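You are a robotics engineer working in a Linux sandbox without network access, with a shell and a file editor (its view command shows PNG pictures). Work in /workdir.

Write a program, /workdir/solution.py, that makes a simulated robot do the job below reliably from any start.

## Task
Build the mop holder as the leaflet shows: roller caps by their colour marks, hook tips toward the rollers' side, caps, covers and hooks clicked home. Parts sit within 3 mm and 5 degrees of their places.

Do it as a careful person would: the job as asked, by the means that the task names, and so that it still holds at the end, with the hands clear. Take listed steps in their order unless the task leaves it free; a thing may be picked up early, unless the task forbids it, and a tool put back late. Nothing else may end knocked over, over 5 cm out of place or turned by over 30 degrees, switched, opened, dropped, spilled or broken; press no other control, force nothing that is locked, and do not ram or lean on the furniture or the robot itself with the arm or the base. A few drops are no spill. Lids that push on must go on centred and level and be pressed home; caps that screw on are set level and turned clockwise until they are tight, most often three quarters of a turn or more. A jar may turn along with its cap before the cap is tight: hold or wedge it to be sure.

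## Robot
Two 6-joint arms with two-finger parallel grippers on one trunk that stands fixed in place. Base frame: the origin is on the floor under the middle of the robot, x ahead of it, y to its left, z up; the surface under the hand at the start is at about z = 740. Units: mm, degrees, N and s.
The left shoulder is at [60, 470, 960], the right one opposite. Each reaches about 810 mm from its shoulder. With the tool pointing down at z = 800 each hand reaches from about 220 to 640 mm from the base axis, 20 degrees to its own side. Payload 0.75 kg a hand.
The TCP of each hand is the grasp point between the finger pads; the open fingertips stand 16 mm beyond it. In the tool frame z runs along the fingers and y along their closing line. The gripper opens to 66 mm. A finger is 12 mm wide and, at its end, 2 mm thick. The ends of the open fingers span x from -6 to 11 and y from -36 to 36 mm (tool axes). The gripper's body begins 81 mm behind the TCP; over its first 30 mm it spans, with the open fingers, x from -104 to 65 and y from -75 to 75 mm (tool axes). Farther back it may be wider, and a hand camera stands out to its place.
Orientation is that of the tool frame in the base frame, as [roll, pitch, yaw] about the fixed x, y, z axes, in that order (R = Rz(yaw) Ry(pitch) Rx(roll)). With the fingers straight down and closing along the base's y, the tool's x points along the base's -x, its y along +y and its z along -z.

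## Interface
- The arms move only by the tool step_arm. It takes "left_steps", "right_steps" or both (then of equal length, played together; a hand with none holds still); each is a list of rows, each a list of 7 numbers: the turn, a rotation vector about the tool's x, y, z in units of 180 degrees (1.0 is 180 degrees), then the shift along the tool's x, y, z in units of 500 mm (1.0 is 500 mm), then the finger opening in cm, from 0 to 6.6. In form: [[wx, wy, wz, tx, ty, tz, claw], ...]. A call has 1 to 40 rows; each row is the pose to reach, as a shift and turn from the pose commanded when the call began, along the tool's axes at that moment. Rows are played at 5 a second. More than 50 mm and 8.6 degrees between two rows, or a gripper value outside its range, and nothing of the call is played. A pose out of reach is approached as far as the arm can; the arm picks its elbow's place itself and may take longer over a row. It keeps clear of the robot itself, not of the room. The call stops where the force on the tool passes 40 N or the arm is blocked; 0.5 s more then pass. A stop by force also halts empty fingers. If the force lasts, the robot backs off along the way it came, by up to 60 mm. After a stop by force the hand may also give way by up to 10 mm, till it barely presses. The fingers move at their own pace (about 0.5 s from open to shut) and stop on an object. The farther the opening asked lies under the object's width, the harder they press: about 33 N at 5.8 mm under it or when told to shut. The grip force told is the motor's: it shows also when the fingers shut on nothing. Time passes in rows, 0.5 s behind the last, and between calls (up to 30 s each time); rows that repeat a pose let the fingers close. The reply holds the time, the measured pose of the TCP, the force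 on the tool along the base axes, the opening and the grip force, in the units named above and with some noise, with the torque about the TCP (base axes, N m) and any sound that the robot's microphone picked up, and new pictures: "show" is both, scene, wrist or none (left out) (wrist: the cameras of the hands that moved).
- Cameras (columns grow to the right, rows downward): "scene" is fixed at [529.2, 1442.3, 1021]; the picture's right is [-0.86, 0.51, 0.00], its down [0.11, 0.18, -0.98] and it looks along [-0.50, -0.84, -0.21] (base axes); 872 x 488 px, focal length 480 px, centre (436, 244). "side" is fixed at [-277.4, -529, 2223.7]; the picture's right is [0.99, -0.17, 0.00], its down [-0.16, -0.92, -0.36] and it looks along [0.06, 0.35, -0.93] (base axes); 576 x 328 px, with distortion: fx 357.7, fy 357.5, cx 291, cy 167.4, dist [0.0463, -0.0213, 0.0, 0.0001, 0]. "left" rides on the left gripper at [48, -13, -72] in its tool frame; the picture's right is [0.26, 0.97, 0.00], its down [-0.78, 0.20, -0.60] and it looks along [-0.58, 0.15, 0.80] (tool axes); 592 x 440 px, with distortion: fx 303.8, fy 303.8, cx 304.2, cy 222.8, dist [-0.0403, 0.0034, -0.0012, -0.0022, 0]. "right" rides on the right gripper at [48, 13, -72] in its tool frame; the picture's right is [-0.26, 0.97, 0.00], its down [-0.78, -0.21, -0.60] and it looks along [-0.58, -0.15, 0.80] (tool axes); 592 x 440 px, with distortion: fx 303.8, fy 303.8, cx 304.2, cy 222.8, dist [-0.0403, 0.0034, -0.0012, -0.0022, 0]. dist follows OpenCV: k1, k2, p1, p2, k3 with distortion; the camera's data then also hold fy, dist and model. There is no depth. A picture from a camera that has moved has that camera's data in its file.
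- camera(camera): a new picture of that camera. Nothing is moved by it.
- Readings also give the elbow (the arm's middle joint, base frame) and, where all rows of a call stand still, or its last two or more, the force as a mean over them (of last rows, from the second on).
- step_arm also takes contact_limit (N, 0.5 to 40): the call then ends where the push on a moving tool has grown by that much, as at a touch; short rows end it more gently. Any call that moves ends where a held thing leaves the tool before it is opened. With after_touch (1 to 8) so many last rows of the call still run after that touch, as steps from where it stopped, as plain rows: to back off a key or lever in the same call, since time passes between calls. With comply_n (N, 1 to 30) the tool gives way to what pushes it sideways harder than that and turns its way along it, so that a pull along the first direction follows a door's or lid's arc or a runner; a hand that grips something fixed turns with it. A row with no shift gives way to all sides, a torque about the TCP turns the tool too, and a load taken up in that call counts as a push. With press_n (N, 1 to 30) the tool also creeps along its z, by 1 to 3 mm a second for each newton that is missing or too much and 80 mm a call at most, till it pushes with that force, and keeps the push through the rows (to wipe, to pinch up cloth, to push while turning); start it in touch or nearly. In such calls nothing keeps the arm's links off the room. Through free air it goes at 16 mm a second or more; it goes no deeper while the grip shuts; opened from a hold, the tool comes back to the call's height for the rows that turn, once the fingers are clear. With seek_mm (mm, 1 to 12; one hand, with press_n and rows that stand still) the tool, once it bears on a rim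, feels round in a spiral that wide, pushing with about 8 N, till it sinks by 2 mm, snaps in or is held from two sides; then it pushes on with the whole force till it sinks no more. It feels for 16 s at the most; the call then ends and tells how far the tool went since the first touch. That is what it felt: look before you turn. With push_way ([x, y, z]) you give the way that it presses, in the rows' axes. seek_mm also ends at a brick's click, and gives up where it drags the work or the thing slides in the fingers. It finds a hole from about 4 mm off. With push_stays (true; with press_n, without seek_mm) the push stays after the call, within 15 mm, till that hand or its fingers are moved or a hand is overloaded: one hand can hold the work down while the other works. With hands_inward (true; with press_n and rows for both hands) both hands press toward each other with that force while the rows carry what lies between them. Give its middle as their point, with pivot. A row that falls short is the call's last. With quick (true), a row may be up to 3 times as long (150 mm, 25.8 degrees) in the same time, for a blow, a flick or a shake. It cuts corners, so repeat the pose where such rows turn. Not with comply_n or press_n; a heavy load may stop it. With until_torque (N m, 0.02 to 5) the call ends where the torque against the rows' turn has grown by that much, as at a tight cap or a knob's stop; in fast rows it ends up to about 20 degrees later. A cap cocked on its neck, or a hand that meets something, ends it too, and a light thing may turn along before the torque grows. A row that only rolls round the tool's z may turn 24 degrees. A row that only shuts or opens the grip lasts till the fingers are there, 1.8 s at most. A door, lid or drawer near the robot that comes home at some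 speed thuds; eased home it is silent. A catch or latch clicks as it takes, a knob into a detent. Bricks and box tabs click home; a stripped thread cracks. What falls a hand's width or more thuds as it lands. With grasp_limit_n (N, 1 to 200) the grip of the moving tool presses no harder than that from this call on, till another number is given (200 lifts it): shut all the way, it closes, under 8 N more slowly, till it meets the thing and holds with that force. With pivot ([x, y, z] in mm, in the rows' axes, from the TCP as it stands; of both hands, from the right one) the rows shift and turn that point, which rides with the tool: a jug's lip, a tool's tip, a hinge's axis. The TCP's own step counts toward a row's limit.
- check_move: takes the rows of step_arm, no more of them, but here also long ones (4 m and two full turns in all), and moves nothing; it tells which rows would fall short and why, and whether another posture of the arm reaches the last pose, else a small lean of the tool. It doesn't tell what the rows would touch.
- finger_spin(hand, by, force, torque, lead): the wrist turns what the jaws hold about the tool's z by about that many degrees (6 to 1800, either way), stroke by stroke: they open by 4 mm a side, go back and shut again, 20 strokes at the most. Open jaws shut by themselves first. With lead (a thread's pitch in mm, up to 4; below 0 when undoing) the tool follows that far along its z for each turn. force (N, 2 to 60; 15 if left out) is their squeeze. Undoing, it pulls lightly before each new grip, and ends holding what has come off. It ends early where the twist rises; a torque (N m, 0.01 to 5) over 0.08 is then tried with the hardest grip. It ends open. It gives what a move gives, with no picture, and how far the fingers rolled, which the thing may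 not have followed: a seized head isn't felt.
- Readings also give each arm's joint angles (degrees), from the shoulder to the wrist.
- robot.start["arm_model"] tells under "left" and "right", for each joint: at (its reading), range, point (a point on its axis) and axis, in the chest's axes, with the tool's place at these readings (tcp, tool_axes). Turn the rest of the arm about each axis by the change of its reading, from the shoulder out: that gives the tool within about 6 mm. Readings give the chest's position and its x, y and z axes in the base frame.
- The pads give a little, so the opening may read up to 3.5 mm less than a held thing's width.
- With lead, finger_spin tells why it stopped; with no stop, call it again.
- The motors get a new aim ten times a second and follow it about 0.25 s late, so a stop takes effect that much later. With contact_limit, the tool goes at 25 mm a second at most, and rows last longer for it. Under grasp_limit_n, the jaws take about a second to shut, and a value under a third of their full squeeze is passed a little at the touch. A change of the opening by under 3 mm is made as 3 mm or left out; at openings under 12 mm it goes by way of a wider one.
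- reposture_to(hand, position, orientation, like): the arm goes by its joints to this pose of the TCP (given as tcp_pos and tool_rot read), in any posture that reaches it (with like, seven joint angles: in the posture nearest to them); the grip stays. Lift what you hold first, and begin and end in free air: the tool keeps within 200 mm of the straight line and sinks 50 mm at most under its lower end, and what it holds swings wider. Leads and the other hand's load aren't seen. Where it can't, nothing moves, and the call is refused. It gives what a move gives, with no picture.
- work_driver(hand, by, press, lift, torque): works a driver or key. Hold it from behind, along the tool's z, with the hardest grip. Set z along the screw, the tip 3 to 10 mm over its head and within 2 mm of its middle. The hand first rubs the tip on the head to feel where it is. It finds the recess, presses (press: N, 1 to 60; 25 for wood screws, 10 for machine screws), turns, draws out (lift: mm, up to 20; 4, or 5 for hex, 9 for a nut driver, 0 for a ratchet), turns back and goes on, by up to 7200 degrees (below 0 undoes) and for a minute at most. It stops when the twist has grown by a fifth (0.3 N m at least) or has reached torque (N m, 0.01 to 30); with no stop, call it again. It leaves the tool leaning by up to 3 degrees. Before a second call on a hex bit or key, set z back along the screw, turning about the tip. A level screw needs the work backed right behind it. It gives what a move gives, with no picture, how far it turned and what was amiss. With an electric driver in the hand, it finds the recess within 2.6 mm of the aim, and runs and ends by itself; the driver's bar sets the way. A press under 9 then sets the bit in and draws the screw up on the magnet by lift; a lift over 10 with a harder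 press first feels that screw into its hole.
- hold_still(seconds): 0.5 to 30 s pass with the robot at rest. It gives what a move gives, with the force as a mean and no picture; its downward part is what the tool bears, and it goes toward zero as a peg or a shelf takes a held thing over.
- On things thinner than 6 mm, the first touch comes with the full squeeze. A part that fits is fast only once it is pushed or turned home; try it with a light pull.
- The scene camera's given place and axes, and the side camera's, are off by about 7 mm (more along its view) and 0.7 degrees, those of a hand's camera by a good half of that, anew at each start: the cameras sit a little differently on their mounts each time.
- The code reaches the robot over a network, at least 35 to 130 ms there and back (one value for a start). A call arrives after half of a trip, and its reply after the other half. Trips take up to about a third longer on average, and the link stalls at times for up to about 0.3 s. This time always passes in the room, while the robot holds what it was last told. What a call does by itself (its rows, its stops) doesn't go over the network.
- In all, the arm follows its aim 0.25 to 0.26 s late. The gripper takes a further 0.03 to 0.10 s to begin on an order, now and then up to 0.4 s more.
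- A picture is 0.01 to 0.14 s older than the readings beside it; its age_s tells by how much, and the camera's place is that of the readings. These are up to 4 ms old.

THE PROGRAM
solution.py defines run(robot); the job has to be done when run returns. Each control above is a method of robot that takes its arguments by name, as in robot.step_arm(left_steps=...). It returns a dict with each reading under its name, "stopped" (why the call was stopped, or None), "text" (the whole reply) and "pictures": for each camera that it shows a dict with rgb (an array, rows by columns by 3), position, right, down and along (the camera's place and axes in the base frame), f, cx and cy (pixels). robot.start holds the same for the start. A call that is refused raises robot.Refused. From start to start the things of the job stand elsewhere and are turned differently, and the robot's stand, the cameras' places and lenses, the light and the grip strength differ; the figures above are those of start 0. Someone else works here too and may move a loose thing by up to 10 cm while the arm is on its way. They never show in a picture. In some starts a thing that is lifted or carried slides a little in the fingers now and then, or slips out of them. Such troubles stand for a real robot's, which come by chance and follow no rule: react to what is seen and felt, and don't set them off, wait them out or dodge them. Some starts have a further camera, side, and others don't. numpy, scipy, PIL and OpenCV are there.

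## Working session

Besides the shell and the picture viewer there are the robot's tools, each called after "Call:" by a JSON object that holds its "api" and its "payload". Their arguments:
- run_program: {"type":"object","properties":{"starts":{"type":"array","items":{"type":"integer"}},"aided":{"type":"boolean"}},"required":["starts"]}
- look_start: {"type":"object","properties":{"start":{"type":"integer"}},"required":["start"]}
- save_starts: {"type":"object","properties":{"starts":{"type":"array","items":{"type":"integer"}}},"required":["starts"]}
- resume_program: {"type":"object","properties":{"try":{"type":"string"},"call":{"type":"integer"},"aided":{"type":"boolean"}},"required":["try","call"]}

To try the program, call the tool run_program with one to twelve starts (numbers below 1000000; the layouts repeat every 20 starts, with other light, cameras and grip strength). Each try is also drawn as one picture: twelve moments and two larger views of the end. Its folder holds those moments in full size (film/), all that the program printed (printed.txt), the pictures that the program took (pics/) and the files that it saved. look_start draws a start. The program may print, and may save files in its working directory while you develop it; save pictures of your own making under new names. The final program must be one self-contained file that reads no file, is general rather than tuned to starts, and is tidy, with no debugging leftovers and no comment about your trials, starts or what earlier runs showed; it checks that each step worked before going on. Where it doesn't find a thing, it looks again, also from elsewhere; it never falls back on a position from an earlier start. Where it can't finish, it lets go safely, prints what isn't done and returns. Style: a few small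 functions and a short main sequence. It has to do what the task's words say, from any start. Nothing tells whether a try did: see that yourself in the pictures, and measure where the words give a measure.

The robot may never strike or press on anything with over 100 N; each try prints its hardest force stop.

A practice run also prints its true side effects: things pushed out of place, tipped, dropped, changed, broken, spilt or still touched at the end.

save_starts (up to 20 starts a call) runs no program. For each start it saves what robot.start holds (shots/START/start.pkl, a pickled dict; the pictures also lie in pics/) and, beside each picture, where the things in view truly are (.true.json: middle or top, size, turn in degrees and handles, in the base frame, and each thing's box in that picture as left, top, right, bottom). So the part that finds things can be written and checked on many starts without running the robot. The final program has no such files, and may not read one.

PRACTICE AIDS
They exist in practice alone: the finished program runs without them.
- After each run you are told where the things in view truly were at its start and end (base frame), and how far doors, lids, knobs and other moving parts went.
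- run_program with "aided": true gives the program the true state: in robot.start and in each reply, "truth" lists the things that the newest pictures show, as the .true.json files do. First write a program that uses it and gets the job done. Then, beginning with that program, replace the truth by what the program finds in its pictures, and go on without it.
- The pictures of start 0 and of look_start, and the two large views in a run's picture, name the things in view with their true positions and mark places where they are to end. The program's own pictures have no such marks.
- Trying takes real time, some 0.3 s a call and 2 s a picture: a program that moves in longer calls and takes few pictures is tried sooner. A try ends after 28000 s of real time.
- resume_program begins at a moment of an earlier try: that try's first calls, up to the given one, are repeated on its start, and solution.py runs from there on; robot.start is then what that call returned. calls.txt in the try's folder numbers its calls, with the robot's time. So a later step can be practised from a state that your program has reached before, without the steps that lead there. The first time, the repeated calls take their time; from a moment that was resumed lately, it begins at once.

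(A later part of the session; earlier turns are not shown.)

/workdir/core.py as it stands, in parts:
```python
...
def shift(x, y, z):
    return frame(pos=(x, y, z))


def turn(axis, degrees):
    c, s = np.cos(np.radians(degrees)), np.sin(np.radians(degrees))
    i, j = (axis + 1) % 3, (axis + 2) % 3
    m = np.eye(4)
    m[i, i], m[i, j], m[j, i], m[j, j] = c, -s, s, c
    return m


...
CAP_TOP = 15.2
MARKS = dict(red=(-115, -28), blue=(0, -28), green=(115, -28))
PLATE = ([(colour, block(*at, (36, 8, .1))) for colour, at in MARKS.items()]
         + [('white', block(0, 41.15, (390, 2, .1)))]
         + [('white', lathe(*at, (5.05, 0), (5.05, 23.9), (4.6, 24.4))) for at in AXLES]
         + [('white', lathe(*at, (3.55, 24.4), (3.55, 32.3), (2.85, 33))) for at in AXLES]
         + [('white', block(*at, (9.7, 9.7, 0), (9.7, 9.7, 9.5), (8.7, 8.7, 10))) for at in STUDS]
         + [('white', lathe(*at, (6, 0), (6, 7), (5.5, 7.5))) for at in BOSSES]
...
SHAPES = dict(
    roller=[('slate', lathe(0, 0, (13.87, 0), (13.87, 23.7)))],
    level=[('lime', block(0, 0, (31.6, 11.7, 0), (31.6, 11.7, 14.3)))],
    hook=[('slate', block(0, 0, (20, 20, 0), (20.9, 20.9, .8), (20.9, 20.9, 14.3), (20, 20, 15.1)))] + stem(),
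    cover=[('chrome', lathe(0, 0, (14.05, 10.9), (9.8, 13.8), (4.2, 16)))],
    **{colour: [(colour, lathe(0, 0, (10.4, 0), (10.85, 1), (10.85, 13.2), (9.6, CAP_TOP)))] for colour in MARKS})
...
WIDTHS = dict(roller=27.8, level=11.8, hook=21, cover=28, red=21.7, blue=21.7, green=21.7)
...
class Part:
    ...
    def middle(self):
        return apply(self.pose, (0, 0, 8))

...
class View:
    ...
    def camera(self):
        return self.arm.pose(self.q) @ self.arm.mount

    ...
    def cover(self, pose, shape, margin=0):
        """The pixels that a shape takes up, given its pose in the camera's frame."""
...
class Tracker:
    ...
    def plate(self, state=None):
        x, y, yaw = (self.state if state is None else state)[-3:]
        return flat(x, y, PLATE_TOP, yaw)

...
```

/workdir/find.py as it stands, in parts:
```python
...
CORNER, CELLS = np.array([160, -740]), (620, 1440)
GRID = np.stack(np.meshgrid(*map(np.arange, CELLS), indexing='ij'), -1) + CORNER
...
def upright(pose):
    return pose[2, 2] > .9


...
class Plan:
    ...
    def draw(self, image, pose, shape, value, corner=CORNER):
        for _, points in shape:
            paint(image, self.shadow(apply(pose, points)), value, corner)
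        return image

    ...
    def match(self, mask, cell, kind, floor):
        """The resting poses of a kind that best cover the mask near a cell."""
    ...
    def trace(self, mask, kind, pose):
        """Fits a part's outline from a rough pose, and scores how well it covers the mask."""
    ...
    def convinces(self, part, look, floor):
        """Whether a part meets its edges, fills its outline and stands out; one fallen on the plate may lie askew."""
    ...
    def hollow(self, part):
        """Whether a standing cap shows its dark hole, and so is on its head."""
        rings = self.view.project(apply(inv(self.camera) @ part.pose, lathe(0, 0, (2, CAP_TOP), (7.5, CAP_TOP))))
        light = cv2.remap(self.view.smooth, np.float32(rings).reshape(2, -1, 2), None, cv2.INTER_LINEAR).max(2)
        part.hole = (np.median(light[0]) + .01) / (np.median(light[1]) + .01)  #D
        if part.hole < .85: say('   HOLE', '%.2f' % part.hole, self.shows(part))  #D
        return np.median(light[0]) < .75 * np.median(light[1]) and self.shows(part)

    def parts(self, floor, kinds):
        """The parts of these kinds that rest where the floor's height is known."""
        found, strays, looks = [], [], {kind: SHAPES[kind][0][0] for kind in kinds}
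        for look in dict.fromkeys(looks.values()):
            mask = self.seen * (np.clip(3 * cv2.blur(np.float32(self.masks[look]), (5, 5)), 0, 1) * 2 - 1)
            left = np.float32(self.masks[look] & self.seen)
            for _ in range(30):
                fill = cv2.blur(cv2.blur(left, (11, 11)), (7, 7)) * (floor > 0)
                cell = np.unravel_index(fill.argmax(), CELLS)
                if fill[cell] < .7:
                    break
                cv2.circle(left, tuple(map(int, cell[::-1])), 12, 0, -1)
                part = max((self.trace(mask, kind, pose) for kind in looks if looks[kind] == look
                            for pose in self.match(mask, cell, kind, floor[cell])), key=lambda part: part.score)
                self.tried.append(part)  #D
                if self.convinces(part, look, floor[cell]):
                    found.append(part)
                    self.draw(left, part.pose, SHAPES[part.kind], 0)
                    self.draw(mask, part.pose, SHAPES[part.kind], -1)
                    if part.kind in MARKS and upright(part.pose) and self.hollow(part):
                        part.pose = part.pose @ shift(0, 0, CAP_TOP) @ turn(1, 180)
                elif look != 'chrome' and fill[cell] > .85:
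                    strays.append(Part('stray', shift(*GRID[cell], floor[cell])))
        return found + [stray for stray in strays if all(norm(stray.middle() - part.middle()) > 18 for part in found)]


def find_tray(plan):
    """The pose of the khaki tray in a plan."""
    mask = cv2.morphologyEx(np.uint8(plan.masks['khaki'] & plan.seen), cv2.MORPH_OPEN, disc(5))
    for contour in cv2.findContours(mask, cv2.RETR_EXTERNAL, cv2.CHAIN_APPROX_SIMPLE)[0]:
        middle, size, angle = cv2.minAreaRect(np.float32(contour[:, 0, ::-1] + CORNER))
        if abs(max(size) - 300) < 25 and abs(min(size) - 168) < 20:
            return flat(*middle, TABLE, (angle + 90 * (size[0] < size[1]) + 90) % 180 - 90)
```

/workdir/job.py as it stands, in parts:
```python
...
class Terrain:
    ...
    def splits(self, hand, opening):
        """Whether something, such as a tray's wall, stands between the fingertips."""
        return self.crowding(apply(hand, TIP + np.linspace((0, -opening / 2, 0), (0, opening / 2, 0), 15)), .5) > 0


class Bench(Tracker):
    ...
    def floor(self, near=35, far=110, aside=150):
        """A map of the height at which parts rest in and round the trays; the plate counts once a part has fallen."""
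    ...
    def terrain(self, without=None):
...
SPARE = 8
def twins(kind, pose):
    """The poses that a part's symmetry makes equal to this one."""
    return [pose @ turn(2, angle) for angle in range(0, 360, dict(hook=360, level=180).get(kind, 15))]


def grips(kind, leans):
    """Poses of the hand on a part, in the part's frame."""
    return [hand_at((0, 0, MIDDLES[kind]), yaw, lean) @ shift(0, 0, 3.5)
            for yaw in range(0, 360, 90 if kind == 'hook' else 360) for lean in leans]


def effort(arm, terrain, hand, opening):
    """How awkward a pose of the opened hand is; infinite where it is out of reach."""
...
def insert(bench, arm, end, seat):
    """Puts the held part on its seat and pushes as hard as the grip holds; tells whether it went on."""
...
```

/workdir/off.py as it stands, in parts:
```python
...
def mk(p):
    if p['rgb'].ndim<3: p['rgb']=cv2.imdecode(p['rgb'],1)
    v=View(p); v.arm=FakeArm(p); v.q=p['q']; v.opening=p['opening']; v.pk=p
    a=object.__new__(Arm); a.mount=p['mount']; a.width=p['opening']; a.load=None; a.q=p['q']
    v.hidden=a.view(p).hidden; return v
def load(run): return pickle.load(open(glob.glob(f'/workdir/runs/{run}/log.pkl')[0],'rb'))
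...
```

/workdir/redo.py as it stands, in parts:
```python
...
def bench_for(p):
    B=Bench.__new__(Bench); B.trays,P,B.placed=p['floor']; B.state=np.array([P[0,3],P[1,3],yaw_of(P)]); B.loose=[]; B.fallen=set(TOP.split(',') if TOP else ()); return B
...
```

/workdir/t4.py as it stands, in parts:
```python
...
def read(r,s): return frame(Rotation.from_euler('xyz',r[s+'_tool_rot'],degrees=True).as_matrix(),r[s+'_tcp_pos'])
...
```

```bash
cd /workdir && sed -n 1,350p job.py
```

```text
from find import *  #X

# ---------------------------------------------------------------- the bench

LEVELS = np.array([741, 745, 749, 753, 757, 762, 769, 777, 786, 793, 800])
SLAB = block(0, 0, (450, 90, 0))
STAND_X = 178  # the front of the robot's stand
CLEAR = 806  # a height over the tallest part


@lru_cache
def hand_points(opening):
    """Points on the underside of the fingers and of the gripper's body, in the tool's frame."""
    t = np.array([0, .1, .2, .35, .5, .7, 1])[:, None, None]
    finger = (FINGER[:4] * (1 - t) + FINGER[4:] * t).reshape(-1, 3)
    finger = np.vstack([finger, (finger[::2] + finger[1::2]) / 2]) + [0, opening / 2, 0]
    body = [(x, y, -77) for x in np.linspace(-104, 65, 12) for y in np.linspace(-75, 75, 11)]
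    return np.vstack([finger, finger * [1, -1, 1], body])


def lead(arm, goal, claw=None):
    """Takes the hand and its load to a pose, above all that stands on the table."""
    start = arm.pose()
    if norm(untwist(inv(start) @ goal)) < 25:
        return arm.glide(goal, 6, claw)
    points = np.vstack([hand_points(arm.claw), *([arm.load.points()] if arm.load else [])])
    way = [above(pose, max(CLEAR - apply(pose, points)[:, 2].min(), 0)) for pose in arm.arc(start, goal)]
    if tip(way[0])[2] > tip(start)[2] + 3:
        arm.glide(way[0], 14)
    arm.go(way[1:] + way[-1:] + between(way[-1], goal, 10), claw)


def park(arm):
    lead(arm, hand_at((330, 400 * arm.sign, 900), 0))


class Terrain:
    """For several heights, how far each cell of the table is from anything that reaches higher."""

    def __init__(self, heights):
        self.gaps = np.array([cv2.distanceTransform(np.uint8(heights < z), cv2.DIST_L2, 3) for z in LEVELS])

    def crowding(self, points, margin=4):
        """By how much, in all, points come nearer than margin to things."""
        i, j = np.clip(np.round(points[:, :2] - CORNER).astype(int), 0, np.array(CELLS) - 1).T
        level = np.searchsorted(LEVELS, points[:, 2]) - 1
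        return np.maximum(margin - self.gaps[level, i, j] * (level >= 0), 0).sum()

    def splits(self, hand, opening):
        """Whether something, such as a tray's wall, stands between the fingertips."""
        return self.crowding(apply(hand, TIP + np.linspace((0, -opening / 2, 0), (0, opening / 2, 0), 15)), .5) > 0


class Bench(Tracker):
    """The trays, the loose parts and the seats that are still empty."""

    def __init__(self, robot):
        super().__init__(robot)
        self.trays, self.loose, self.empty = {}, [], list(SEATS)
        self.misses, self.fallen, self.tour = [], set(), cycle(TOUR)

    def clicks(self):
        return sum(arm.clicks for arm in self.arms)

    def floor(self, near=35, far=110, aside=150):
        """A map of the height at which parts rest in and round the trays; the plate counts once a part has fallen."""
        heights = np.zeros(CELLS, np.float32)
        outline = block((far - near) / 2, 0, (300 + near + far, 168 + 2 * aside, 0))
        paint(heights, np.vstack([apply(tray, outline) for tray in self.trays.values()]), TABLE)
        for tray in self.trays.values():
            paint(heights, apply(tray, block(0, 0, (298, 166, 0))), TRAY_FLOOR)
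        return paint(heights, apply(self.plate(), SLAB), PLATE_TOP * bool(self.fallen))

    def terrain(self, without=None):
        heights = np.full(CELLS, TABLE, np.float32)
        for tray in self.trays.values():
            paint(heights, apply(tray, block(0, 0, (300, 168, 0))), PLATE_TOP)
            paint(heights, apply(tray, block(0, 0, (290, 158, 0))), TRAY_FLOOR)
        solids = moved(self.plate(), [(None, SLAB)] + PLATE + self.placed)
        solids += [solid for part in self.loose if part is not without for solid in moved(part.pose, HULLS[part.kind])]
        for _, points in sorted(solids, key=lambda solid: solid[1][:, 2].max()):
            paint(heights, points, points[:, 2].max())
        return Terrain(heights + 100 * (GRID[..., 0] < STAND_X))

    def travel(self, arm, goal, claw=None):
        """Gets the other hand out of the way unless it grips, then leads this one to a pose."""
        for other in self.arms:
            if other is not arm and other.claw and tip(other.pose())[1] * other.sign < 300:
                park(other)
        lead(arm, goal, claw)

    def look_at(self, arm, point, distance, yaw, lean):
        goal = arm.sight(point, distance, yaw, lean)
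        if goal is not None:
            self.travel(arm, goal, None if arm.load else 66)
        return arm.look()

    def find_plate(self, arm):
        """Looks for the plate from above, first where it was."""
        self.doubt_plate(5)
        for (x, y), distance in zip(((0, 40), (0, 0), (80, 60), (-60, 60), (40, -90)), (270, 350, 350, 350, 380)):
            point = self.plate()[:3, 3] + (x, y * arm.sign, 0)
            if self.see_plate(self.look_at(arm, point, distance, arm.heading(point) / 2, -10)) is not None:
                return
        raise Stuck('the plate was not found')

    def check_plate(self, arm):
        """Looks where the plate has got to after it was touched."""
        self.doubt_plate(2)
        if self.see_plate(arm.look()) is None:
            self.find_plate(arm)

    def notice(self, view):
        """Replaces what was known of the loose parts within a view by what it shows beside the mounted ones."""
        view.hidden |= view.cover(inv(view.camera()) @ self.plate(), PLATE + self.placed, 4)
        plan = Plan(view, self.fallen)
        found = plan.parts(self.floor(), [seat.kind for seat in self.empty])
        note(view, *[part.fit for part in found], floor=(dict(self.trays), self.plate(), list(self.placed)))  #D
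        self.loose = [part for part in self.loose if not plan.shows(part)]
        for new in found:
            new.sure = new.kind != 'stray' and plan.shows(new)
            same = [part for part in self.loose if norm(new.middle() - part.middle()) < 15 and part not in found]
            if new.sure or not any(part.sure for part in same):
                self.loose = [part for part in self.loose if part not in same] + [new]
        say('   sees', ' '.join('%s%s(%d,%d)%d/%d%s' % (p.kind[:2], '' if upright(p.pose) else '_', *p.middle()[:2], 99 * p.fit.share, 99 * p.fill, '' if p.sure else '?') for p in found))  #D


# ---------------------------------------------------------------- planning

SPARE = 8


def twins(kind, pose):
    """The poses that a part's symmetry makes equal to this one."""
    return [pose @ turn(2, angle) for angle in range(0, 360, dict(hook=360, level=180).get(kind, 15))]


def grips(kind, leans):
    """Poses of the hand on a part, in the part's frame."""
    return [hand_at((0, 0, MIDDLES[kind]), yaw, lean) @ shift(0, 0, 3.5)
            for yaw in range(0, 360, 90 if kind == 'hook' else 360) for lean in leans]


def effort(arm, terrain, hand, opening):
    """How awkward a pose of the opened hand is; infinite where it is out of reach."""
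    if abs(hand[2, 1]) > .2 or not -.7 < hand[2, 0] < .52 or hand[2, 2] > 0:
        return np.inf
    q = arm.joints(hand)
    room = min((q - LOWEST).min(), (HIGHEST - q).min())
    if room < 3 or apply(hand, (0, 0, -200))[0] < 215:
        return np.inf
    return (terrain.crowding(apply(hand, hand_points(opening))) + max(75 - q[2], 0) ** 2 / 40
            + abs(q[5] - q[3]) / 30 + 6 * hand[2, 0] ** 2 + max(15 - room, 0) / 2)


class Move:
    """One carry: its effort, the arm, the part, the grip on it, and the part's pose before and after."""

    def __init__(self, cost=np.inf, arm=None, part=None, grip=None, start=None, end=None):
        self.cost, self.arm, self.part, self.grip, self.start, self.end = cost, arm, part, grip, start, end
        self.final = False


def cheapest(moves):
    return min([Move(), *moves], key=lambda move: move.cost)


def carries(bench, terrain, part, ends, leans=range(-10, 35, 5)):
    """The ways to carry a part to one of the given poses; ends maps a grip to poses and their further effort."""
    opening = WIDTHS[part.kind] + SPARE
    for arm, grip in product(bench.arms, grips(part.kind, leans)):
        cost, start = min(((effort(arm, terrain, pose @ grip, opening) + 25 * terrain.splits(pose @ grip, opening), pose)
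                           for pose in twins(part.kind, part.pose)), key=lambda pair: pair[0])
        cost += 30 * sum(norm(untwist(inv(miss) @ start @ grip)) < 12 for miss in bench.misses)
        if part.kind == 'hook' and upright(part.pose):  # it shows best from aslant, its tip along the closing line
            cost += 15 * abs(grip[0, 1]) + max(10 - lean_of(start @ grip), 0)
        if cost < np.inf:
            for end, further in ends(grip):
                yield Move(cost + further + effort(arm, terrain, end @ grip, opening), arm, part, grip, start, end)


def direct(bench, terrain, part, seat):
    ends = [(pose, 0) for pose in twins(part.kind, bench.plate() @ seat.pose)]
    move = cheapest(carries(bench, terrain, part, lambda grip: ends))
    move.final = True
    return move


def free_spot(bench, terrain, distance, radius):
    """The best place on the table or in a tray with nothing within radius; distance rates the cells."""
    floor = bench.floor(4, -4, -4)
    gap = np.where(floor == TABLE, terrain.gaps[0], terrain.gaps[1] * (floor == TRAY_FLOOR))
    cramped = 2 * np.maximum(radius - gap, 0) ** 2 + 8 * np.maximum(STAND_X + 105 - GRID[..., 0], 0) + 1e4 * (gap == 0)
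    cell = np.unravel_index(np.argmin(distance + cramped), CELLS)
    return *GRID[cell], floor[cell]


def home_spot(bench, terrain, sign):
    """A roomy place within easy reach of the arm on one side."""
    return free_spot(bench, terrain, norm(GRID - (430, 330 * sign), axis=2), 45)


def grounded(kind, pose):
    """A pose raised or lowered till the part just touches the level of its origin."""
    return above(pose, pose[2, 3] - Part(kind, pose).points()[:, 2].min())


def tilted(kind, pose, grip, angle):
    """A resting pose tipped about the closing line of a grip, on its lowest edge."""
    axis = (pose @ grip)[:3, 1]
    return grounded(kind, frame(twist(np.r_[0, 0, 0, axis * angle])[:3, :3] @ pose[:3, :3], pose[:3, 3]))


def stopovers(bench, terrain, kind, spots, seat):
    """The upright poses of a part at the given spots, each with the effort of going on from there to its seat."""
    stops = [flat(*spot, yaw) for spot in spots for yaw in YAWS.get(kind, [0])[::2]]
    efforts = [20 + min(direct(bench, terrain, Part(kind, stop), seat).cost, 60) for stop in stops]
    return [(twin, further) for stop, further in zip(stops, efforts) for twin in twins(kind, stop)]


def stand_up(bench, terrain, part, spots, seat):
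    """The carry that tips a lying part onto its foot, or else lays it down turned so that it can be tipped."""
    kind, stops = part.kind, stopovers(bench, terrain, part.kind, spots, seat)

    def tipped(grip):
        return [(tilted(kind, stop, grip, -angle * np.sign(grip[2, 0])), further + abs(angle) / 3)
                for stop, further in stops for angle in (18, 26)]
    lying = grounded(kind, frame(part.pose[:3, :3]))
    turned = [(flat(*spots[-1], yaw) @ lying, 150 + abs(wrap(yaw + np.degrees(np.arctan2(*lying[1::-1, 2])))) / 10)
              for yaw in range(0, 360, 30)]
    return cheapest([*carries(bench, terrain, part, tipped, (-56, -48, 60, 68)),
                     *carries(bench, terrain, part, lambda grip: turned, (-100, -90, -80, 80, 90, 100))])


def strokes(kind, spot):
    """A cap's poses as it is turned over at a spot: almost on its side, on its side, and almost upright."""
    return [grounded(kind, spot @ shift(x, 0, 0) @ turn(1, angle)) for x, angle in ((0, 108), (-4, 90), (-4, 18))]


def lay_down(bench, terrain, part, arm):
    """The carry that tips a cap from its head onto its side, or else takes it as it is to a roomy place."""
    kind, home, (regrip,) = part.kind, home_spot(bench, terrain, arm.sign), grips(part.kind, [60])
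    ways = [strokes(kind, flat(*home, yaw)) for yaw in range(0, 360, 15)]
    tipped = [(way[0], 40 + effort(arm, terrain, way[1] @ regrip, WIDTHS[kind] + SPARE)) for way in ways]
    as_it_is = [(grounded(kind, flat(*home, yaw) @ turn(1, 180)), 150) for yaw in range(0, 360, 30)]
    moves = [*carries(bench, terrain, part, lambda grip: tipped, [150]),
             *carries(bench, terrain, part, lambda grip: as_it_is, (160, 170, 180, 190))]
    return cheapest(move for move in moves if move.arm is arm)


def plan_move(bench, part, seat):
    """The next carry that brings a part nearer to its seat: there, to the other hand, or onto its foot."""
    terrain = bench.terrain(part)
    if inverted(part.pose):
        return cheapest(lay_down(bench, terrain, part, arm) for arm in bench.arms)
    move = direct(bench, terrain, part, seat) if upright(part.pose) else Move()
    if move.cost < 22:
        return move
    reach = [norm(GRID - shoulder[:2], axis=2) for shoulder in SHOULDERS.values()]
    shared = free_spot(bench, terrain, np.maximum(*reach), 36 if part.kind == 'hook' else 28)
    if not upright(part.pose):
        return stand_up(bench, terrain, part, [shared, home_spot(bench, terrain, np.sign(part.pose[1, 3]))], seat)
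    stops = [(stop, further) for stop, further in stopovers(bench, terrain, part.kind, [shared], seat) if further < 80]
    return cheapest([move, *carries(bench, terrain, part, lambda grip: stops)])


# ---------------------------------------------------------------- handling

def last_look(bench, move):
    """Looks at the part from close by; returns it and the hand's pose on it, if it still lies as planned."""
    arm, hand = move.arm, move.start @ move.grip
    bench.loose.remove(move.part)
    bench.notice(bench.look_at(arm, move.part.middle(), 150, heading_of(hand), min(round(lean_of(hand)), 20)))
    for part in bench.loose:
        for pose in twins(part.kind, part.pose) if part.kind == move.part.kind else ():
            change = untwist(inv(pose) @ move.start)
            if norm(change[:3]) < 10 and norm(change[3:]) < 12:
                return part, pose @ move.grip
    say('   not there')  #D
    return None, hand


def close_on(arm, kind, goal):
    """Lowers the open fingers round a part and shuts them, higher up if a tray's rim is in their way."""
    for lift in (0, 4, 7):
        if arm.glide(above(goal, lift + 1), 6):
            arm.settle(above(goal, lift), 1, 1.2, 2)
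        miss = tip(arm.pose()) - tip(goal)
        say('   pick', miss, 'RAISED' * bool(lift))  #D
        if norm(miss[:2]) < 4 and miss[2] < lift + 4.6:
            excess = arm.grip(0) + 1 - WIDTHS[kind]
            say('   excess', float(excess))  #D
            if not 2.2 <= excess < 6:
                return abs(excess) < 2.2
            arm.grip(WIDTHS[kind] + SPARE)
        elif kind != 'hook' or miss[2] > 11:  # better tried from another side
            break
    return False


def pick(bench, move):
    """Grips the part where a last look shows it; tells whether the hand now holds it."""
    arm, kind = move.arm, move.part.kind
    part, goal = last_look(bench, move)
    if part:
        ready = above(goal @ shift(0, 0, -22), 8)
        bench.travel(arm, ready, WIDTHS[kind] + SPARE)
        arm.settle(ready, 1.2, 6, 2)
        if close_on(arm, kind, goal):
            bench.loose.remove(part)
            arm.load = Part(kind, twist(untwist(inv(arm.pose()) @ goal) * [1, 0, 1, 0, 1, 0]) @ inv(move.grip))
            return True
        say('   MISSED')  #D
        let_go(arm, WIDTHS[kind] + SPARE)
        bench.notice(arm.look())
    bench.misses.append(goal)
    return False


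def let_go(arm, opening):
    """Opens the fingers a little, draws the hand back and opens it wide."""
    arm.load = None
    arm.grip(opening)
    arm.glide(above(arm.pose() @ shift(0, 0, -24), 26), 8)
    arm.grip(66)


def lower(arm, point, aim, depth=0):
    """Lowers a point of the hand toward the aim till it bears on something; returns the height that is left.

    Just over a rim that stands depth above the aim, it waits till the point is well centred.
    """
    ahead = waits = 0
    miss = apply(arm.pose(), point) - aim
    while ahead < (3.5 if miss[2] < depth + 3 else 12) and miss[2] > -6 and arm.reply[arm.side + '_force'][2] < 26:
        gap = miss[2] - depth
        wait = depth and .2 < gap < 2.5 and norm(miss[:2]) > .4 and waits < 6
        drop = 0 if wait else np.clip(min(abs(gap) - 1.5, miss[2]), 1.3, 5)
        arm.inch(point, np.r_[np.clip(-miss[:2], -2.5, 2.5), -drop])
        before, miss = miss[2], apply(arm.pose(), point) - aim
        sunk, waits = before - miss[2], waits + wait
        ahead = np.clip(ahead + drop - sunk, 0, 1 if 0 < drop < 2 * sunk else 99)
        say('      lower', miss, ahead, arm.reply[arm.side + '_force'])  #D
    return miss[2]


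def press(arm, forces):
    """Pushes down harder and harder where the hand is, till something clicks or gives way."""
    clicks, start = arm.clicks, arm.pose()
    for force in forces:
```

```bash
cd /workdir && sed -n 351,700p job.py
```

```text
        sunk = tip(start)[2] - tip(arm.pose())[2]
        if arm.clicks > clicks or sunk > 2.5 or not arm.push(above(start, -sunk), force):
            break
        say('      push', force, tip(arm.pose()) - tip(start), arm.reply[arm.side + '_force'])  #D
    arm.push(arm.pose(), 0)


def set_down(bench, arm, end, last_try=False):
    """Stands the held part at a free place, or elsewhere if it meets something there."""
    part = Part(arm.load.kind, end)
    if not last_try and any(norm(other.points() - part.middle(), axis=1).min() < 20 for other in bench.loose):
        return put_away(bench, arm)
    for attempt in range(2):
        bench.travel(arm, above(end @ inv(arm.load.pose), 14))
        if not attempt:
            arm.look()
    foot = arm.load.pose[:3, 3]
    height = lower(arm, foot, end[:3, 3])
    say('   down', height)  #D
    if height > 7 and not last_try:
        bench.loose.append(Part('stray', flat(*end[:3, 3])))
        arm.glide(above(arm.pose(), 15), 6)
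        return put_away(bench, arm)
    let_go(arm, WIDTHS[part.kind] + SPARE)
    if end[2, 2] > .7:
        part.pose = flat(*end[:2, 3], part.points()[:, 2].min(), yaw_of(end))
    bench.loose.append(part)
    bench.notice(arm.look())


def put_away(bench, arm):
    """Stands the held part at a free place on the arm's own side."""
    terrain, load = bench.terrain(), arm.load
    spot, rest = home_spot(bench, terrain, arm.sign), grounded(load.kind, frame((arm.pose() @ load.pose)[:3, :3]))
    end = min((flat(*spot, yaw) @ rest for yaw in range(0, 360, 15)),
              key=lambda end: effort(arm, terrain, end @ inv(load.pose), WIDTHS[load.kind] + SPARE))
    set_down(bench, arm, end, True)


def turn_over(bench, arm, end):
    """Lets the held cap tip onto its side between the fingers, grips it from the other side and stands it up."""
    kind, (grip,) = arm.load.kind, grips(arm.load.kind, [60])
    spot = frame((end @ turn(1, -108))[:3, :3], (*end[:2, 3], Part(kind, end).points()[:, 2].min()))
    _, lying, standing = strokes(kind, spot)
    bench.fallen.add(kind)
    bench.travel(arm, above(end @ inv(arm.load.pose), 14))
    if lower(arm, arm.load.pose[:3, 3], end[:3, 3]) > 7:
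        return put_away(bench, arm)
    arm.load = None
    arm.grip(WIDTHS[kind] + SPARE)
    arm.glide(above(lying @ grip, 6))
    if close_on(arm, kind, lying @ grip):
        arm.load = Part(kind, inv(grip))
        return set_down(bench, arm, standing)
    let_go(arm, WIDTHS[kind] + SPARE)
    bench.notice(arm.look())


def hover(bench, arm, local, height, claw=None):
    """Brings the hand or its load over a pose given on the plate; returns that pose as it is seen from there."""
    for attempt in range(4):
        goal = bench.plate() @ local
        bench.travel(arm, above(goal @ inv(arm.load.pose) if arm.load else goal, height), claw)
        plate = bench.see_plate(arm.look())
        seen = frame((bench.plate() @ local)[:3, :3], apply(bench.plate() if plate is None else plate, local[:3, 3]))
        if plate is None and not attempt:
            bench.find_plate(arm)
        elif norm((seen - goal)[:2, 3]) < 6:
            break
    return seen


def thread(arm, goal, depth):
    """Slides the held part onto its peg, feeling round if it meets the rim; tells whether it went on."""
    foot, hand = arm.load.pose[:3, 3], goal @ inv(arm.load.pose)
    arm.glide(above(hand, depth + 7), 3)
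    arm.settle(above(hand, depth + 6), 1.5, 3, 1, foot)
    height = lower(arm, foot, goal[:3, 3], depth)
    for degrees in (.5, .75, 1, 1.2):
        if height < .4 * depth:
            break
        arm.wiggle(degrees)
        at = apply(arm.pose(), foot)
        say('      wiggle', degrees, at - goal[:3, 3])  #D
        if at[2] - goal[2, 3] < height - 1:
            height = lower(arm, foot, np.r_[at[:2], goal[2, 3]])
    return height < .4 * depth


def insert(bench, arm, end, seat):
    """Puts the held part on its seat and pushes as hard as the grip holds; tells whether it went on."""
    local, clicks = inv(bench.plate()) @ end, arm.clicks
    for _ in range(3):
        goal = hover(bench, arm, local, seat.depth + 12)
        if abs(yaw_of(inv(arm.pose() @ arm.load.pose) @ goal)) > 45:
            say('   TWISTED')  #D
            break
        if thread(arm, goal, seat.depth) or arm.clicks > clicks:
            press(arm, (6, 11, 16, 20) if seat.clicks and arm.clicks == clicks else ())
            let_go(arm, WIDTHS[seat.kind] + SPARE)
            bench.check_plate(arm)
            return True
        say('   BLOCKED')  #D
        arm.glide(above(arm.pose(), 12), 4)
        bench.doubt_plate(2)
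    return False


def press_home(bench, seat):
    """Presses a part on its seat with the fingertips, astride a hook's stem; tells whether they met the part."""
    terrain, opening = bench.terrain(), 13 * (seat.kind == 'hook')
    top = seat.pose @ shift(0, 0, 15.5)
    hands = [hand_at(top[:3, 3], yaw, lean) @ shift(-min(lean, 4), 0, 0) for lean in range(0, 35, 3)
             for yaw in ((90, 270) if opening else range(0, 360, 15))]
    arm, local = min(product(bench.arms, hands),
                     key=lambda pair: effort(pair[0], terrain, above(bench.plate() @ pair[1], 20), opening))
    goal = hover(bench, arm, local, 45, 66)
    arm.grip(opening)
    arm.glide(above(goal, 9), 6)
    height = lower(arm, TIP, tip(goal), 3)
    say('   PRESS HOME', arm.side, height, 'lean', lean_of(goal))  #D
    press(arm, (10, 16, 21, 25, 28, 45) if height > -4 else ())
    let_go(arm, opening)
    bench.check_plate(arm)
    return height > -4


# ---------------------------------------------------------------- the job

class Seat:
    """A part's place on the plate, how far it slides on, and whether it clicks home."""

    def __init__(self, kind, at, z, depth, clicks):
        self.kind, self.pose, self.depth, self.clicks = kind, shift(*at, z), depth, clicks


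SEATS = ([Seat('level', CRADLE, 0, 5, False)] + [Seat('roller', at, 0, 33, False) for at in AXLES]
         + [Seat(min(MARKS, key=lambda colour: abs(MARKS[colour][0] - at[0])), at, 24.2, 9, True) for at in AXLES]
         + [Seat('hook', at, 0, 10, True) for at in STUDS] + [Seat('cover', at, 0, 8, True) for at in BOSSES])


def calibrate(bench, arm):
    """Finds the camera's place on the hand and the plate, and learns the arm's errors from sights of it."""
    for y in (400, 300, 480, 350):
        if arm.find_mount(arm.look()):
            break
        arm.glide(hand_at((380, y * arm.sign, 950), 0))
    else:
        raise Stuck("a hand's camera could not make out its fingers")
    bench.find_plate(arm)
    for offset, distance, turned, lean in ((60, 230, 35, 0), (130, 170, -30, -10), (130, 150, 20, 10)):
        point = apply(bench.plate(), (offset * arm.sign * np.sign(bench.plate()[1, 0]), 0, 0))
        bench.see_plate(bench.look_at(arm, point, distance, arm.heading(point) + turned * arm.sign, lean))


def find_tray_of(bench, arm):
    for x, y in product((450, 380, 520), (350, 280, 420)):
        point = np.array([x, bench.plate()[1, 3] + y * arm.sign, TABLE])
        tray = find_tray(Plan(bench.look_at(arm, point, 400, -15 * arm.sign, -25)))
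        if tray is not None and tray[1, 3] * arm.sign > 0:
            bench.trays[arm.side] = tray
            say(arm.side, 'tray', tray[:2, 3], yaw_of(tray))  #D
            return
    raise Stuck('a tray was not found')


IN_TRAY = (-70, -60), (70, -60), (70, 60), (-70, 60)
ROUND_TRAY = (-100, -190), (-100, -330), (40, -330), (40, -190), (190, -120), (190, 60), (40, 160), (-90, 160)
TOUR = [(hand, point, yaw) for yaw in (-15, -55) for points in (IN_TRAY, ROUND_TRAY)
        for hand in (0, 1) for point in points]


def survey(bench):
    """Looks for loose parts from the next place of a tour in and round both trays."""
    hand, (x, y), yaw = next(bench.tour)
    arm = bench.arms[hand]
    tray = bench.trays[arm.side]
    bench.notice(bench.look_at(arm, apply(tray, (x, y * arm.sign, 0)), 260, yaw_of(tray) + yaw * arm.sign, -20))


def hold_axle(bench, arm):
    """Grips the plate's outer axle on the arm's side; returns the hand's pose on the plate."""
    axle = apply(bench.plate(), (140 * arm.sign * np.sign(bench.plate()[1, 0]), 12, 9))
    hands = [hand_at(axle, arm.heading(axle), lean) for lean in range(10, 45, 4)]
    hold = next((hand for hand in hands if arm.room(hand) > 8), hands[-1])
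    goal = hover(bench, arm, inv(bench.plate()) @ hold, 55, 40)
    arm.glide(goal, 8)
    arm.settle(goal, 1, 2, 2)
    arm.grip(0)
    say(arm.side, 'holds', float(arm.width))  #D
    return inv(bench.plate()) @ arm.pose()


def haul(bench):
    """Draws the plate with both hands to where they reach all of it."""
    trays = list(bench.trays.values())
    middle = np.maximum(np.mean([apply(tray, (-62, 0, 0)) for tray in trays], 0), (STAND_X + 195, -np.inf, 0))
    yaw = np.degrees(np.arctan2(*(trays[0] - trays[1])[1::-1, 3]))
    for _ in range(4):
        if norm(middle[:2] - bench.state[-3:-1]) < 14 and abs((yaw - bench.state[-1] + 90) % 180 - 90) < 5:
            return
        holds = [(arm, hold_axle(bench, arm)) for arm in bench.arms]
        if all(abs(arm.width - 9.5) < 2 for arm in bench.arms):
            start = bench.state[-3:].copy()
            way = np.r_[middle[:2] - start[:2], (yaw - start[2] + 90) % 180 - 90]
            for share, (arm, hold) in product(np.linspace(0, 1, int(norm(way * [1, 1, 3]) / 22) + 2)[1:], holds):
                bench.state[-3:] = start + way * share
                arm.glide(bench.plate() @ hold)
        bench.doubt_plate(8)
        for arm in bench.arms:
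            arm.grip(30)
        for arm in bench.arms:
            let_go(arm, 30)
            bench.check_plate(arm)


def choose(bench, seat):
    """The best next carry for a seat, of a part that has fallen on the plate first; it looks round till it has one."""
    for looks in range(2 * len(TOUR)):
        moves = [plan_move(bench, part, seat) for part in bench.loose if part.kind == seat.kind]
        if moves := [move for move in moves if move.arm]:
            return min(moves, key=lambda move: move.cost - 60 * (move.part.points()[:, 2].min() > PLATE_TOP - 3))
        say('no move for', seat.kind)  #D
        if looks == len(TOUR):
            bench.fallen.add(seat.kind)
        survey(bench)
    raise Stuck('no %s was found within reach' % seat.kind)


def seated(bench, arm, seat):
    """Looks from two sides whether a seat holds its part."""
    for turned in (0, 40):
        point = apply(bench.plate() @ seat.pose, (0, 0, 8))
        view = bench.look_at(arm, point, 130, arm.heading(point) + turned * arm.sign, -10)
        if (plate := bench.see_plate(view)) is not None:
            fit = view.fit(inv(view.camera()) @ plate @ seat.pose, SHAPES[seat.kind], spread(.7, .7, 1.5, 4, 4, .5),
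                           (5, 4, 3, 2), step=3)
            say('   SEATED?', fit.hits, '%.2f' % fit.share); note(view, fit)  #D
            if fit.share > .5 and fit.hits > 25:
                return True
    return False


def recover(bench, move, seat):
    """Looks for a part that has slipped from the fingers; tells whether it fell onto its seat."""
    arm, way = move.arm, np.linspace(tip(move.arm.pose()), move.start[:3, 3], 3)
    say('DROPPED', way[0])  #D
    let_go(arm, WIDTHS[seat.kind] + SPARE)
    bench.check_plate(arm)
    if move.final and seated(bench, arm, seat):
        return True
    bench.fallen.add(seat.kind)
    for point in way:
        bench.notice(bench.look_at(arm, np.r_[point[:2], TABLE], 230, arm.heading(point), -15))
    return False


def carry(bench, move, seat):
    """Makes one carry; tells whether the seat now holds a part."""
    say(seat.kind, seat.pose[:2, 3], move.arm.side, 'cost', move.cost, 'from', move.start[:3, 3], 'to', move.end[:3, 3], 'FINAL' if move.final else '', 'lean', *[lean_of(p @ move.grip) for p in (move.start, move.end)], 'yaw', *[heading_of(p @ move.grip) for p in (move.start, move.end)])  #D
    if not pick(bench, move):
        return False
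    try:
        if inverted(move.start) and not inverted(move.end):
            turn_over(bench, move.arm, move.end)
        elif not move.final:
            set_down(bench, move.arm, move.end)
        elif insert(bench, move.arm, move.end, seat):
            return True
        else:
            bench.fallen.add(seat.kind)
            put_away(bench, move.arm)
            return seated(bench, move.arm, seat)
    except Dropped:
        return recover(bench, move, seat)
    return False


def secure(bench, seat, clicks):
    """Presses a seated part till it is heard to click; tells whether it is home, or else has come off."""
    for _ in range(4):
        if not seat.clicks or bench.clicks() > clicks:
            return True
        if not press_home(bench, seat):
            return False
    if bench.clicks() == clicks:
        print('Not done: a %s did not click home' % seat.kind)
    return True


def mount(bench, seat):
    """Brings a part to its seat, by as many carries as it takes, and sees it home."""
    for _ in range(30):
        move, clicks = choose(bench, seat), bench.clicks()
        if carry(bench, move, seat) and secure(bench, seat, clicks):
            bench.placed += moved(seat.pose, SHAPES[seat.kind])
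            bench.empty.remove(seat)
            say('   RESULT', seat.kind, 'ok')  #D
            return
    raise Stuck('no %s could be mounted' % seat.kind)


def prepare(bench):
    """Finds the plate, the trays and the loose parts, and brings the plate within reach."""
    for arm in bench.arms[::-1]:
        calibrate(bench, arm)
    for arm in bench.arms:
        find_tray_of(bench, arm)
    haul(bench)
    for _ in IN_TRAY * 2:
        survey(bench)


def withdraw(bench, arm):
    """Lets go of whatever the hand still holds and takes it clear of the work."""
    with suppress(Dropped, arm.robot.Refused):
        if arm.load:
            put_away(bench, arm)
    if not arm.claw:
        let_go(arm, 36)
    park(arm)


def run(robot):
    robot = Rec(robot)  #D
    bench = Bench(robot)
    try:
        prepare(bench)
        for seat in SEATS:
            mount(bench, seat)
        note(bench.look_at(bench.arms[1], bench.plate()[:3, 3], 330, 0, -20), final=1)  #D
    except (Stuck, robot.Refused) as reason:
        print('Not done, as %s: %s' % (reason, ', '.join(seat.kind for seat in bench.empty)))
    finally:  #D
        dump()  #D
    for arm in bench.arms:
        withdraw(bench, arm)
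    dump()  #D
```

```bash
cd /workdir && python3 - <<'EOF'
s = open('job.py').read()
old = """    opening = WIDTHS[part.kind] + SPARE
    for arm, grip in product(bench.arms, grips(part.kind, leans)):
        cost, start = min(((effort(arm, terrain, pose @ grip, opening) + 25 * terrain.splits(pose @ grip, opening), pose)
                           for pose in twins(part.kind, part.pose)), key=lambda pair: pair[0])
"""
new = """    opening, starts = WIDTHS[part.kind] + SPARE, twins(part.kind, part.pose)
    for arm, grip in product(bench.arms, grips(part.kind, leans)):
        costs = [effort(arm, terrain, pose @ grip, opening) + 25 * terrain.splits(pose @ grip, opening)
                 for pose in starts]
        cost, start = min(costs), starts[np.argmin(costs)]
"""
assert old in s
open('job.py', 'w').write(s.replace(old, new))

s = open('find.py').read()
old = s[s.index("    def parts(self, floor, kinds):"):s.index("def find_tray(plan):")]
new = '''    def blobs(self, look, kinds, floor):
        """What the blobs of one look turn out to be: parts of the given kinds, or strays."""
        mask = self.seen * (np.clip(3 * cv2.blur(np.float32(self.masks[look]), (5, 5)), 0, 1) * 2 - 1)
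        left = np.float32(self.masks[look] & self.seen)
        for _ in range(30):
            fill = cv2.blur(cv2.blur(left, (11, 11)), (7, 7)) * (floor > 0)
            cell = np.unravel_index(fill.argmax(), CELLS)
            if fill[cell] < .7:
                return
            cv2.circle(left, tuple(map(int, cell[::-1])), 12, 0, -1)
            part = max((self.trace(mask, kind, pose) for kind in kinds
                        for pose in self.match(mask, cell, kind, floor[cell])), key=lambda part: part.score)
            self.tried.append(part)  #D
            if self.convinces(part, look, floor[cell]):
                self.draw(left, part.pose, SHAPES[part.kind], 0)
                self.draw(mask, part.pose, SHAPES[part.kind], -1)
                yield part
            elif look != 'chrome' and fill[cell] > .85:
                yield Part('stray', shift(*GRID[cell], floor[cell]))

    def parts(self, floor, kinds):
        """The parts of these kinds, and the strays, that rest where the floor's height is known."""
        looks = {kind: SHAPES[kind][0][0] for kind in kinds}
        things = [thing for look in dict.fromkeys(looks.values())
                  for thing in self.blobs(look, [kind for kind in looks if looks[kind] == look], floor)]
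        found = [thing for thing in things if thing.kind != 'stray']
        for part in found:
            if part.kind in MARKS and upright(part.pose) and self.hollow(part):
                part.pose = part.pose @ shift(0, 0, CAP_TOP) @ turn(1, 180)
        return found + [thing for thing in things if all(norm(thing.middle() - part.middle()) > 18 for part in found)]


'''
open('find.py', 'w').write(s.replace(old, new))
EOF
python3 build.py final; python3 /tmp/lint.py; cat redo.py; cat build.py; ls runs | tail -30
```

```text
1452 lines
"""re-run detection offline: python3 redo.py RUN key..."""
import sys
from off import *
from job import *
import os; TOP=os.environ.get("TOP")
def bench_for(p):
    B=Bench.__new__(Bench); B.trays,P,B.placed=p['floor']; B.state=np.array([P[0,3],P[1,3],yaw_of(P)]); B.loose=[]; B.fallen=set(TOP.split(',') if TOP else ()); return B
def plan_for(p):
    v=mk(p); B=bench_for(p); v.hidden|=v.cover(inv(v.camera())@B.plate(),PLATE+B.placed,4); P=Plan(v,TOP.split(",") if TOP else ()); return v,B,P,P.parts(B.floor(),os.environ.get('KINDS',','.join(SHAPES)).split(','))
if __name__=='__main__':
    ims=[]
    for a in sys.argv[1:]:
        if 'start' in a: S=dict(load(a)[1]); continue
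        p=S[int(a)]; v,B,P,F=plan_for(p)
        print(a,' '.join('%s%s(%d,%d)%d/%d%s'%(q.kind[:2],'' if upright(q.pose) else '_',*q.middle()[:2],99*q.fit.share,99*q.fill,'' if q in F else '?') for q in F+[q for q in P.tried if q not in F and q.fit.share+q.fill>1.1]),len(P.tried))
        p['fits']=[(q.fit.dbg[0],q.fit.dbg[4]) for q in F if hasattr(q.fit,'dbg')]; ims.append(shown(p))
        c=v.ground(np.array([296.,130]),750)[:2]-CORNER; m=np.zeros(CELLS+(3,),np.uint8); m[P.seen]=60
        for k,col in dict(slate=(200,0,200),chrome=(255,255,255),red=(255,0,0),green=(0,255,0),blue=(0,0,255),lime=(255,255,0)).items(): m[P.masks[k]&P.seen]=col
        ims.append(cv2.resize(cv2.getRectSubPix(m,(296,220),(c[1],c[0])),None,fx=2,fy=2,interpolation=cv2.INTER_NEAREST))
    o=tile(ims,4 if len(ims)>2 else 2); k=min(1,1800/o.shape[1]); save('v/a.png',cv2.resize(o,None,fx=k,fy=k,interpolation=cv2.INTER_AREA))
import sys,re
final=len(sys.argv)>1
out=[]
for f in ('core.py','find.py','job.py'):
    L=[l for l in open(f).read().split('\n') if not l.endswith('#X') and not (final and l.endswith('#D'))]
    out.append('\n'.join(L).strip('\n'))
open('solution.py','w').write('\n\n\n'.join(out)+'\n')
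compile(open('solution.py').read(),'solution.py','exec')
033_start636
033_start657
034_start702
034_start723
034_start745
034_start771
034_start792
034_start813
034_start838
034_start859
034_start860
034_start887
034_start909
034_start934
035_start934
036_start702
036_start859
036_start934
037_start1001
037_start1024
037_start1046
037_start1067
037_start1088
037_start1110
037_start1134
037_start1155
037_start1176
037_start1197
037_start1219
037_start1230
```

```bash
cd /workdir && ls bak | tail -12 && sed -n 1,30p off.py && cat > /tmp/same.py <<'EOF'
import sys; sys.path.insert(0,'/workdir')
import importlib.util, glob
from off import *
from job import *
from redo import bench_for
spec = importlib.util.spec_from_file_location('oldfind', glob.glob('/workdir/bak/find*037*')[0]); old = importlib.util.module_from_spec(spec); spec.loader.exec_module(old)
n=bad=0
for run in sys.argv[1:]:
    S=dict(load(run)[1])
    keys=[k for k,p in S.items() if 'floor' in p][::4]
    for k in keys:
        p=S[k]; res=[]
        for P in (Plan, old.Plan):
            v=mk(p); B=bench_for(p); v.hidden|=v.cover(inv(v.camera())@B.plate(),PLATE+B.placed,4)
            res.append(P(v,()).parts(B.floor(),list(SHAPES)))
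        same=len(res[0])==len(res[1]) and all(a.kind==b.kind and np.allclose(a.pose,b.pose) for a,b in zip(*res))
        n+=1; bad+=not same
print(n,bad)
EOF
timeout 550 python3 /tmp/same.py 037_start1230 036_start934
```

```text
find_037.py
job.py
job_027.py
job_029.py
job_030.py
job_031.py
job_032.py
job_033.py
job_034.py
job_037.py
solution_027.py
solution_final_034.py
"""offline helpers: rebuild views from packs; python3 off.py RUN key key ... -> v/a.png"""
import pickle, glob, sys
from core import *
from dbg import *
class FakeArm:
    def __init__(s,p): s.p=p; s.mount=p['mount']; s.cast=p.get('cast',np.array([0,-.02])); s.side=p['side']; s.sign=1 if s.side=='left' else -1
    def pose(s,q=None,errors=None): return s.p['cam']@inv(s.mount)
def mk(p):
    if p['rgb'].ndim<3: p['rgb']=cv2.imdecode(p['rgb'],1)
    v=View(p); v.arm=FakeArm(p); v.q=p['q']; v.opening=p['opening']; v.pk=p
    a=object.__new__(Arm); a.mount=p['mount']; a.width=p['opening']; a.load=None; a.q=p['q']
    v.hidden=a.view(p).hidden; return v
def load(run): return pickle.load(open(glob.glob(f'/workdir/runs/{run}/log.pkl')[0],'rb'))
def get(run,*tags): return [mk(s) for t,s in load(run)[1] if not tags or t in tags]
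def shown(p,s=1,box=None):
    if p['rgb'].ndim<3: p['rgb']=cv2.imdecode(p['rgb'],1)
    o=cv2.resize((255*(p['rgb']/255.)**.8).astype(np.uint8),None,fx=s,fy=s,interpolation=cv2.INTER_CUBIC)
    for uv,good in p.get('fits',[]):
        for u,g in zip(uv,good): cv2.circle(o,tuple(np.round((u+.5)*s-.5).astype(int)),0 if s<2 else 1,(255,255,0) if g else (255,0,255),-1)
    return o if box is None else o[int(box[1]*s):int(box[3]*s),int(box[0]*s):int(box[2]*s)].copy()
if __name__=='__main__':
    ims=[]; S=None; s=1; box=None
    for a in sys.argv[1:]:
        if 'start' in a: S=load(a)[1]
        elif a=='z': s=2; box=(150,40,450,300)
        else:
            lo,hi=(a.split('-')+[a])[:2]
            for k,p in S:
                if int(lo)<=k<=int(hi): o=shown(p,s,box); cv2.putText(o,str(k),(4,16),0,.6,(0,255,255),2); ims.append(o)
    o=tile(ims,3 if len(ims)<10 else 4 if len(ims)<17 else 6); k=min(1,1800/o.shape[1])
37 0
```

```bash
cd /workdir && cp core.py bak/core_038.py; cp find.py bak/find_038.py; cp job.py bak/job_038.py; python3 build.py final; cp solution.py bak/solution_final_038.py; grep -nE "dbg|say\(|note\(view|open\(|#D|#X|truth|sys\." solution.py; head -16 solution.py
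```

```text
"""Builds the mop holder: level, rollers, roller caps, hooks and covers, in the leaflet's order.

The hand cameras fit models of the plate and the parts to the edges in their pictures; the same fits teach the
program each arm's errors. Every part is looked at before it is gripped, again in the fingers over its seat, then
lowered by feel and, if it is a push fit, pressed till it is heard to click. Units are mm, degrees and N.
"""
from contextlib import suppress
from functools import lru_cache
from itertools import combinations, cycle, product

import cv2
import numpy as np
from numpy.linalg import inv, norm
from scipy.spatial.transform import Rotation

# ---------------------------------------------------------------- geometry
```

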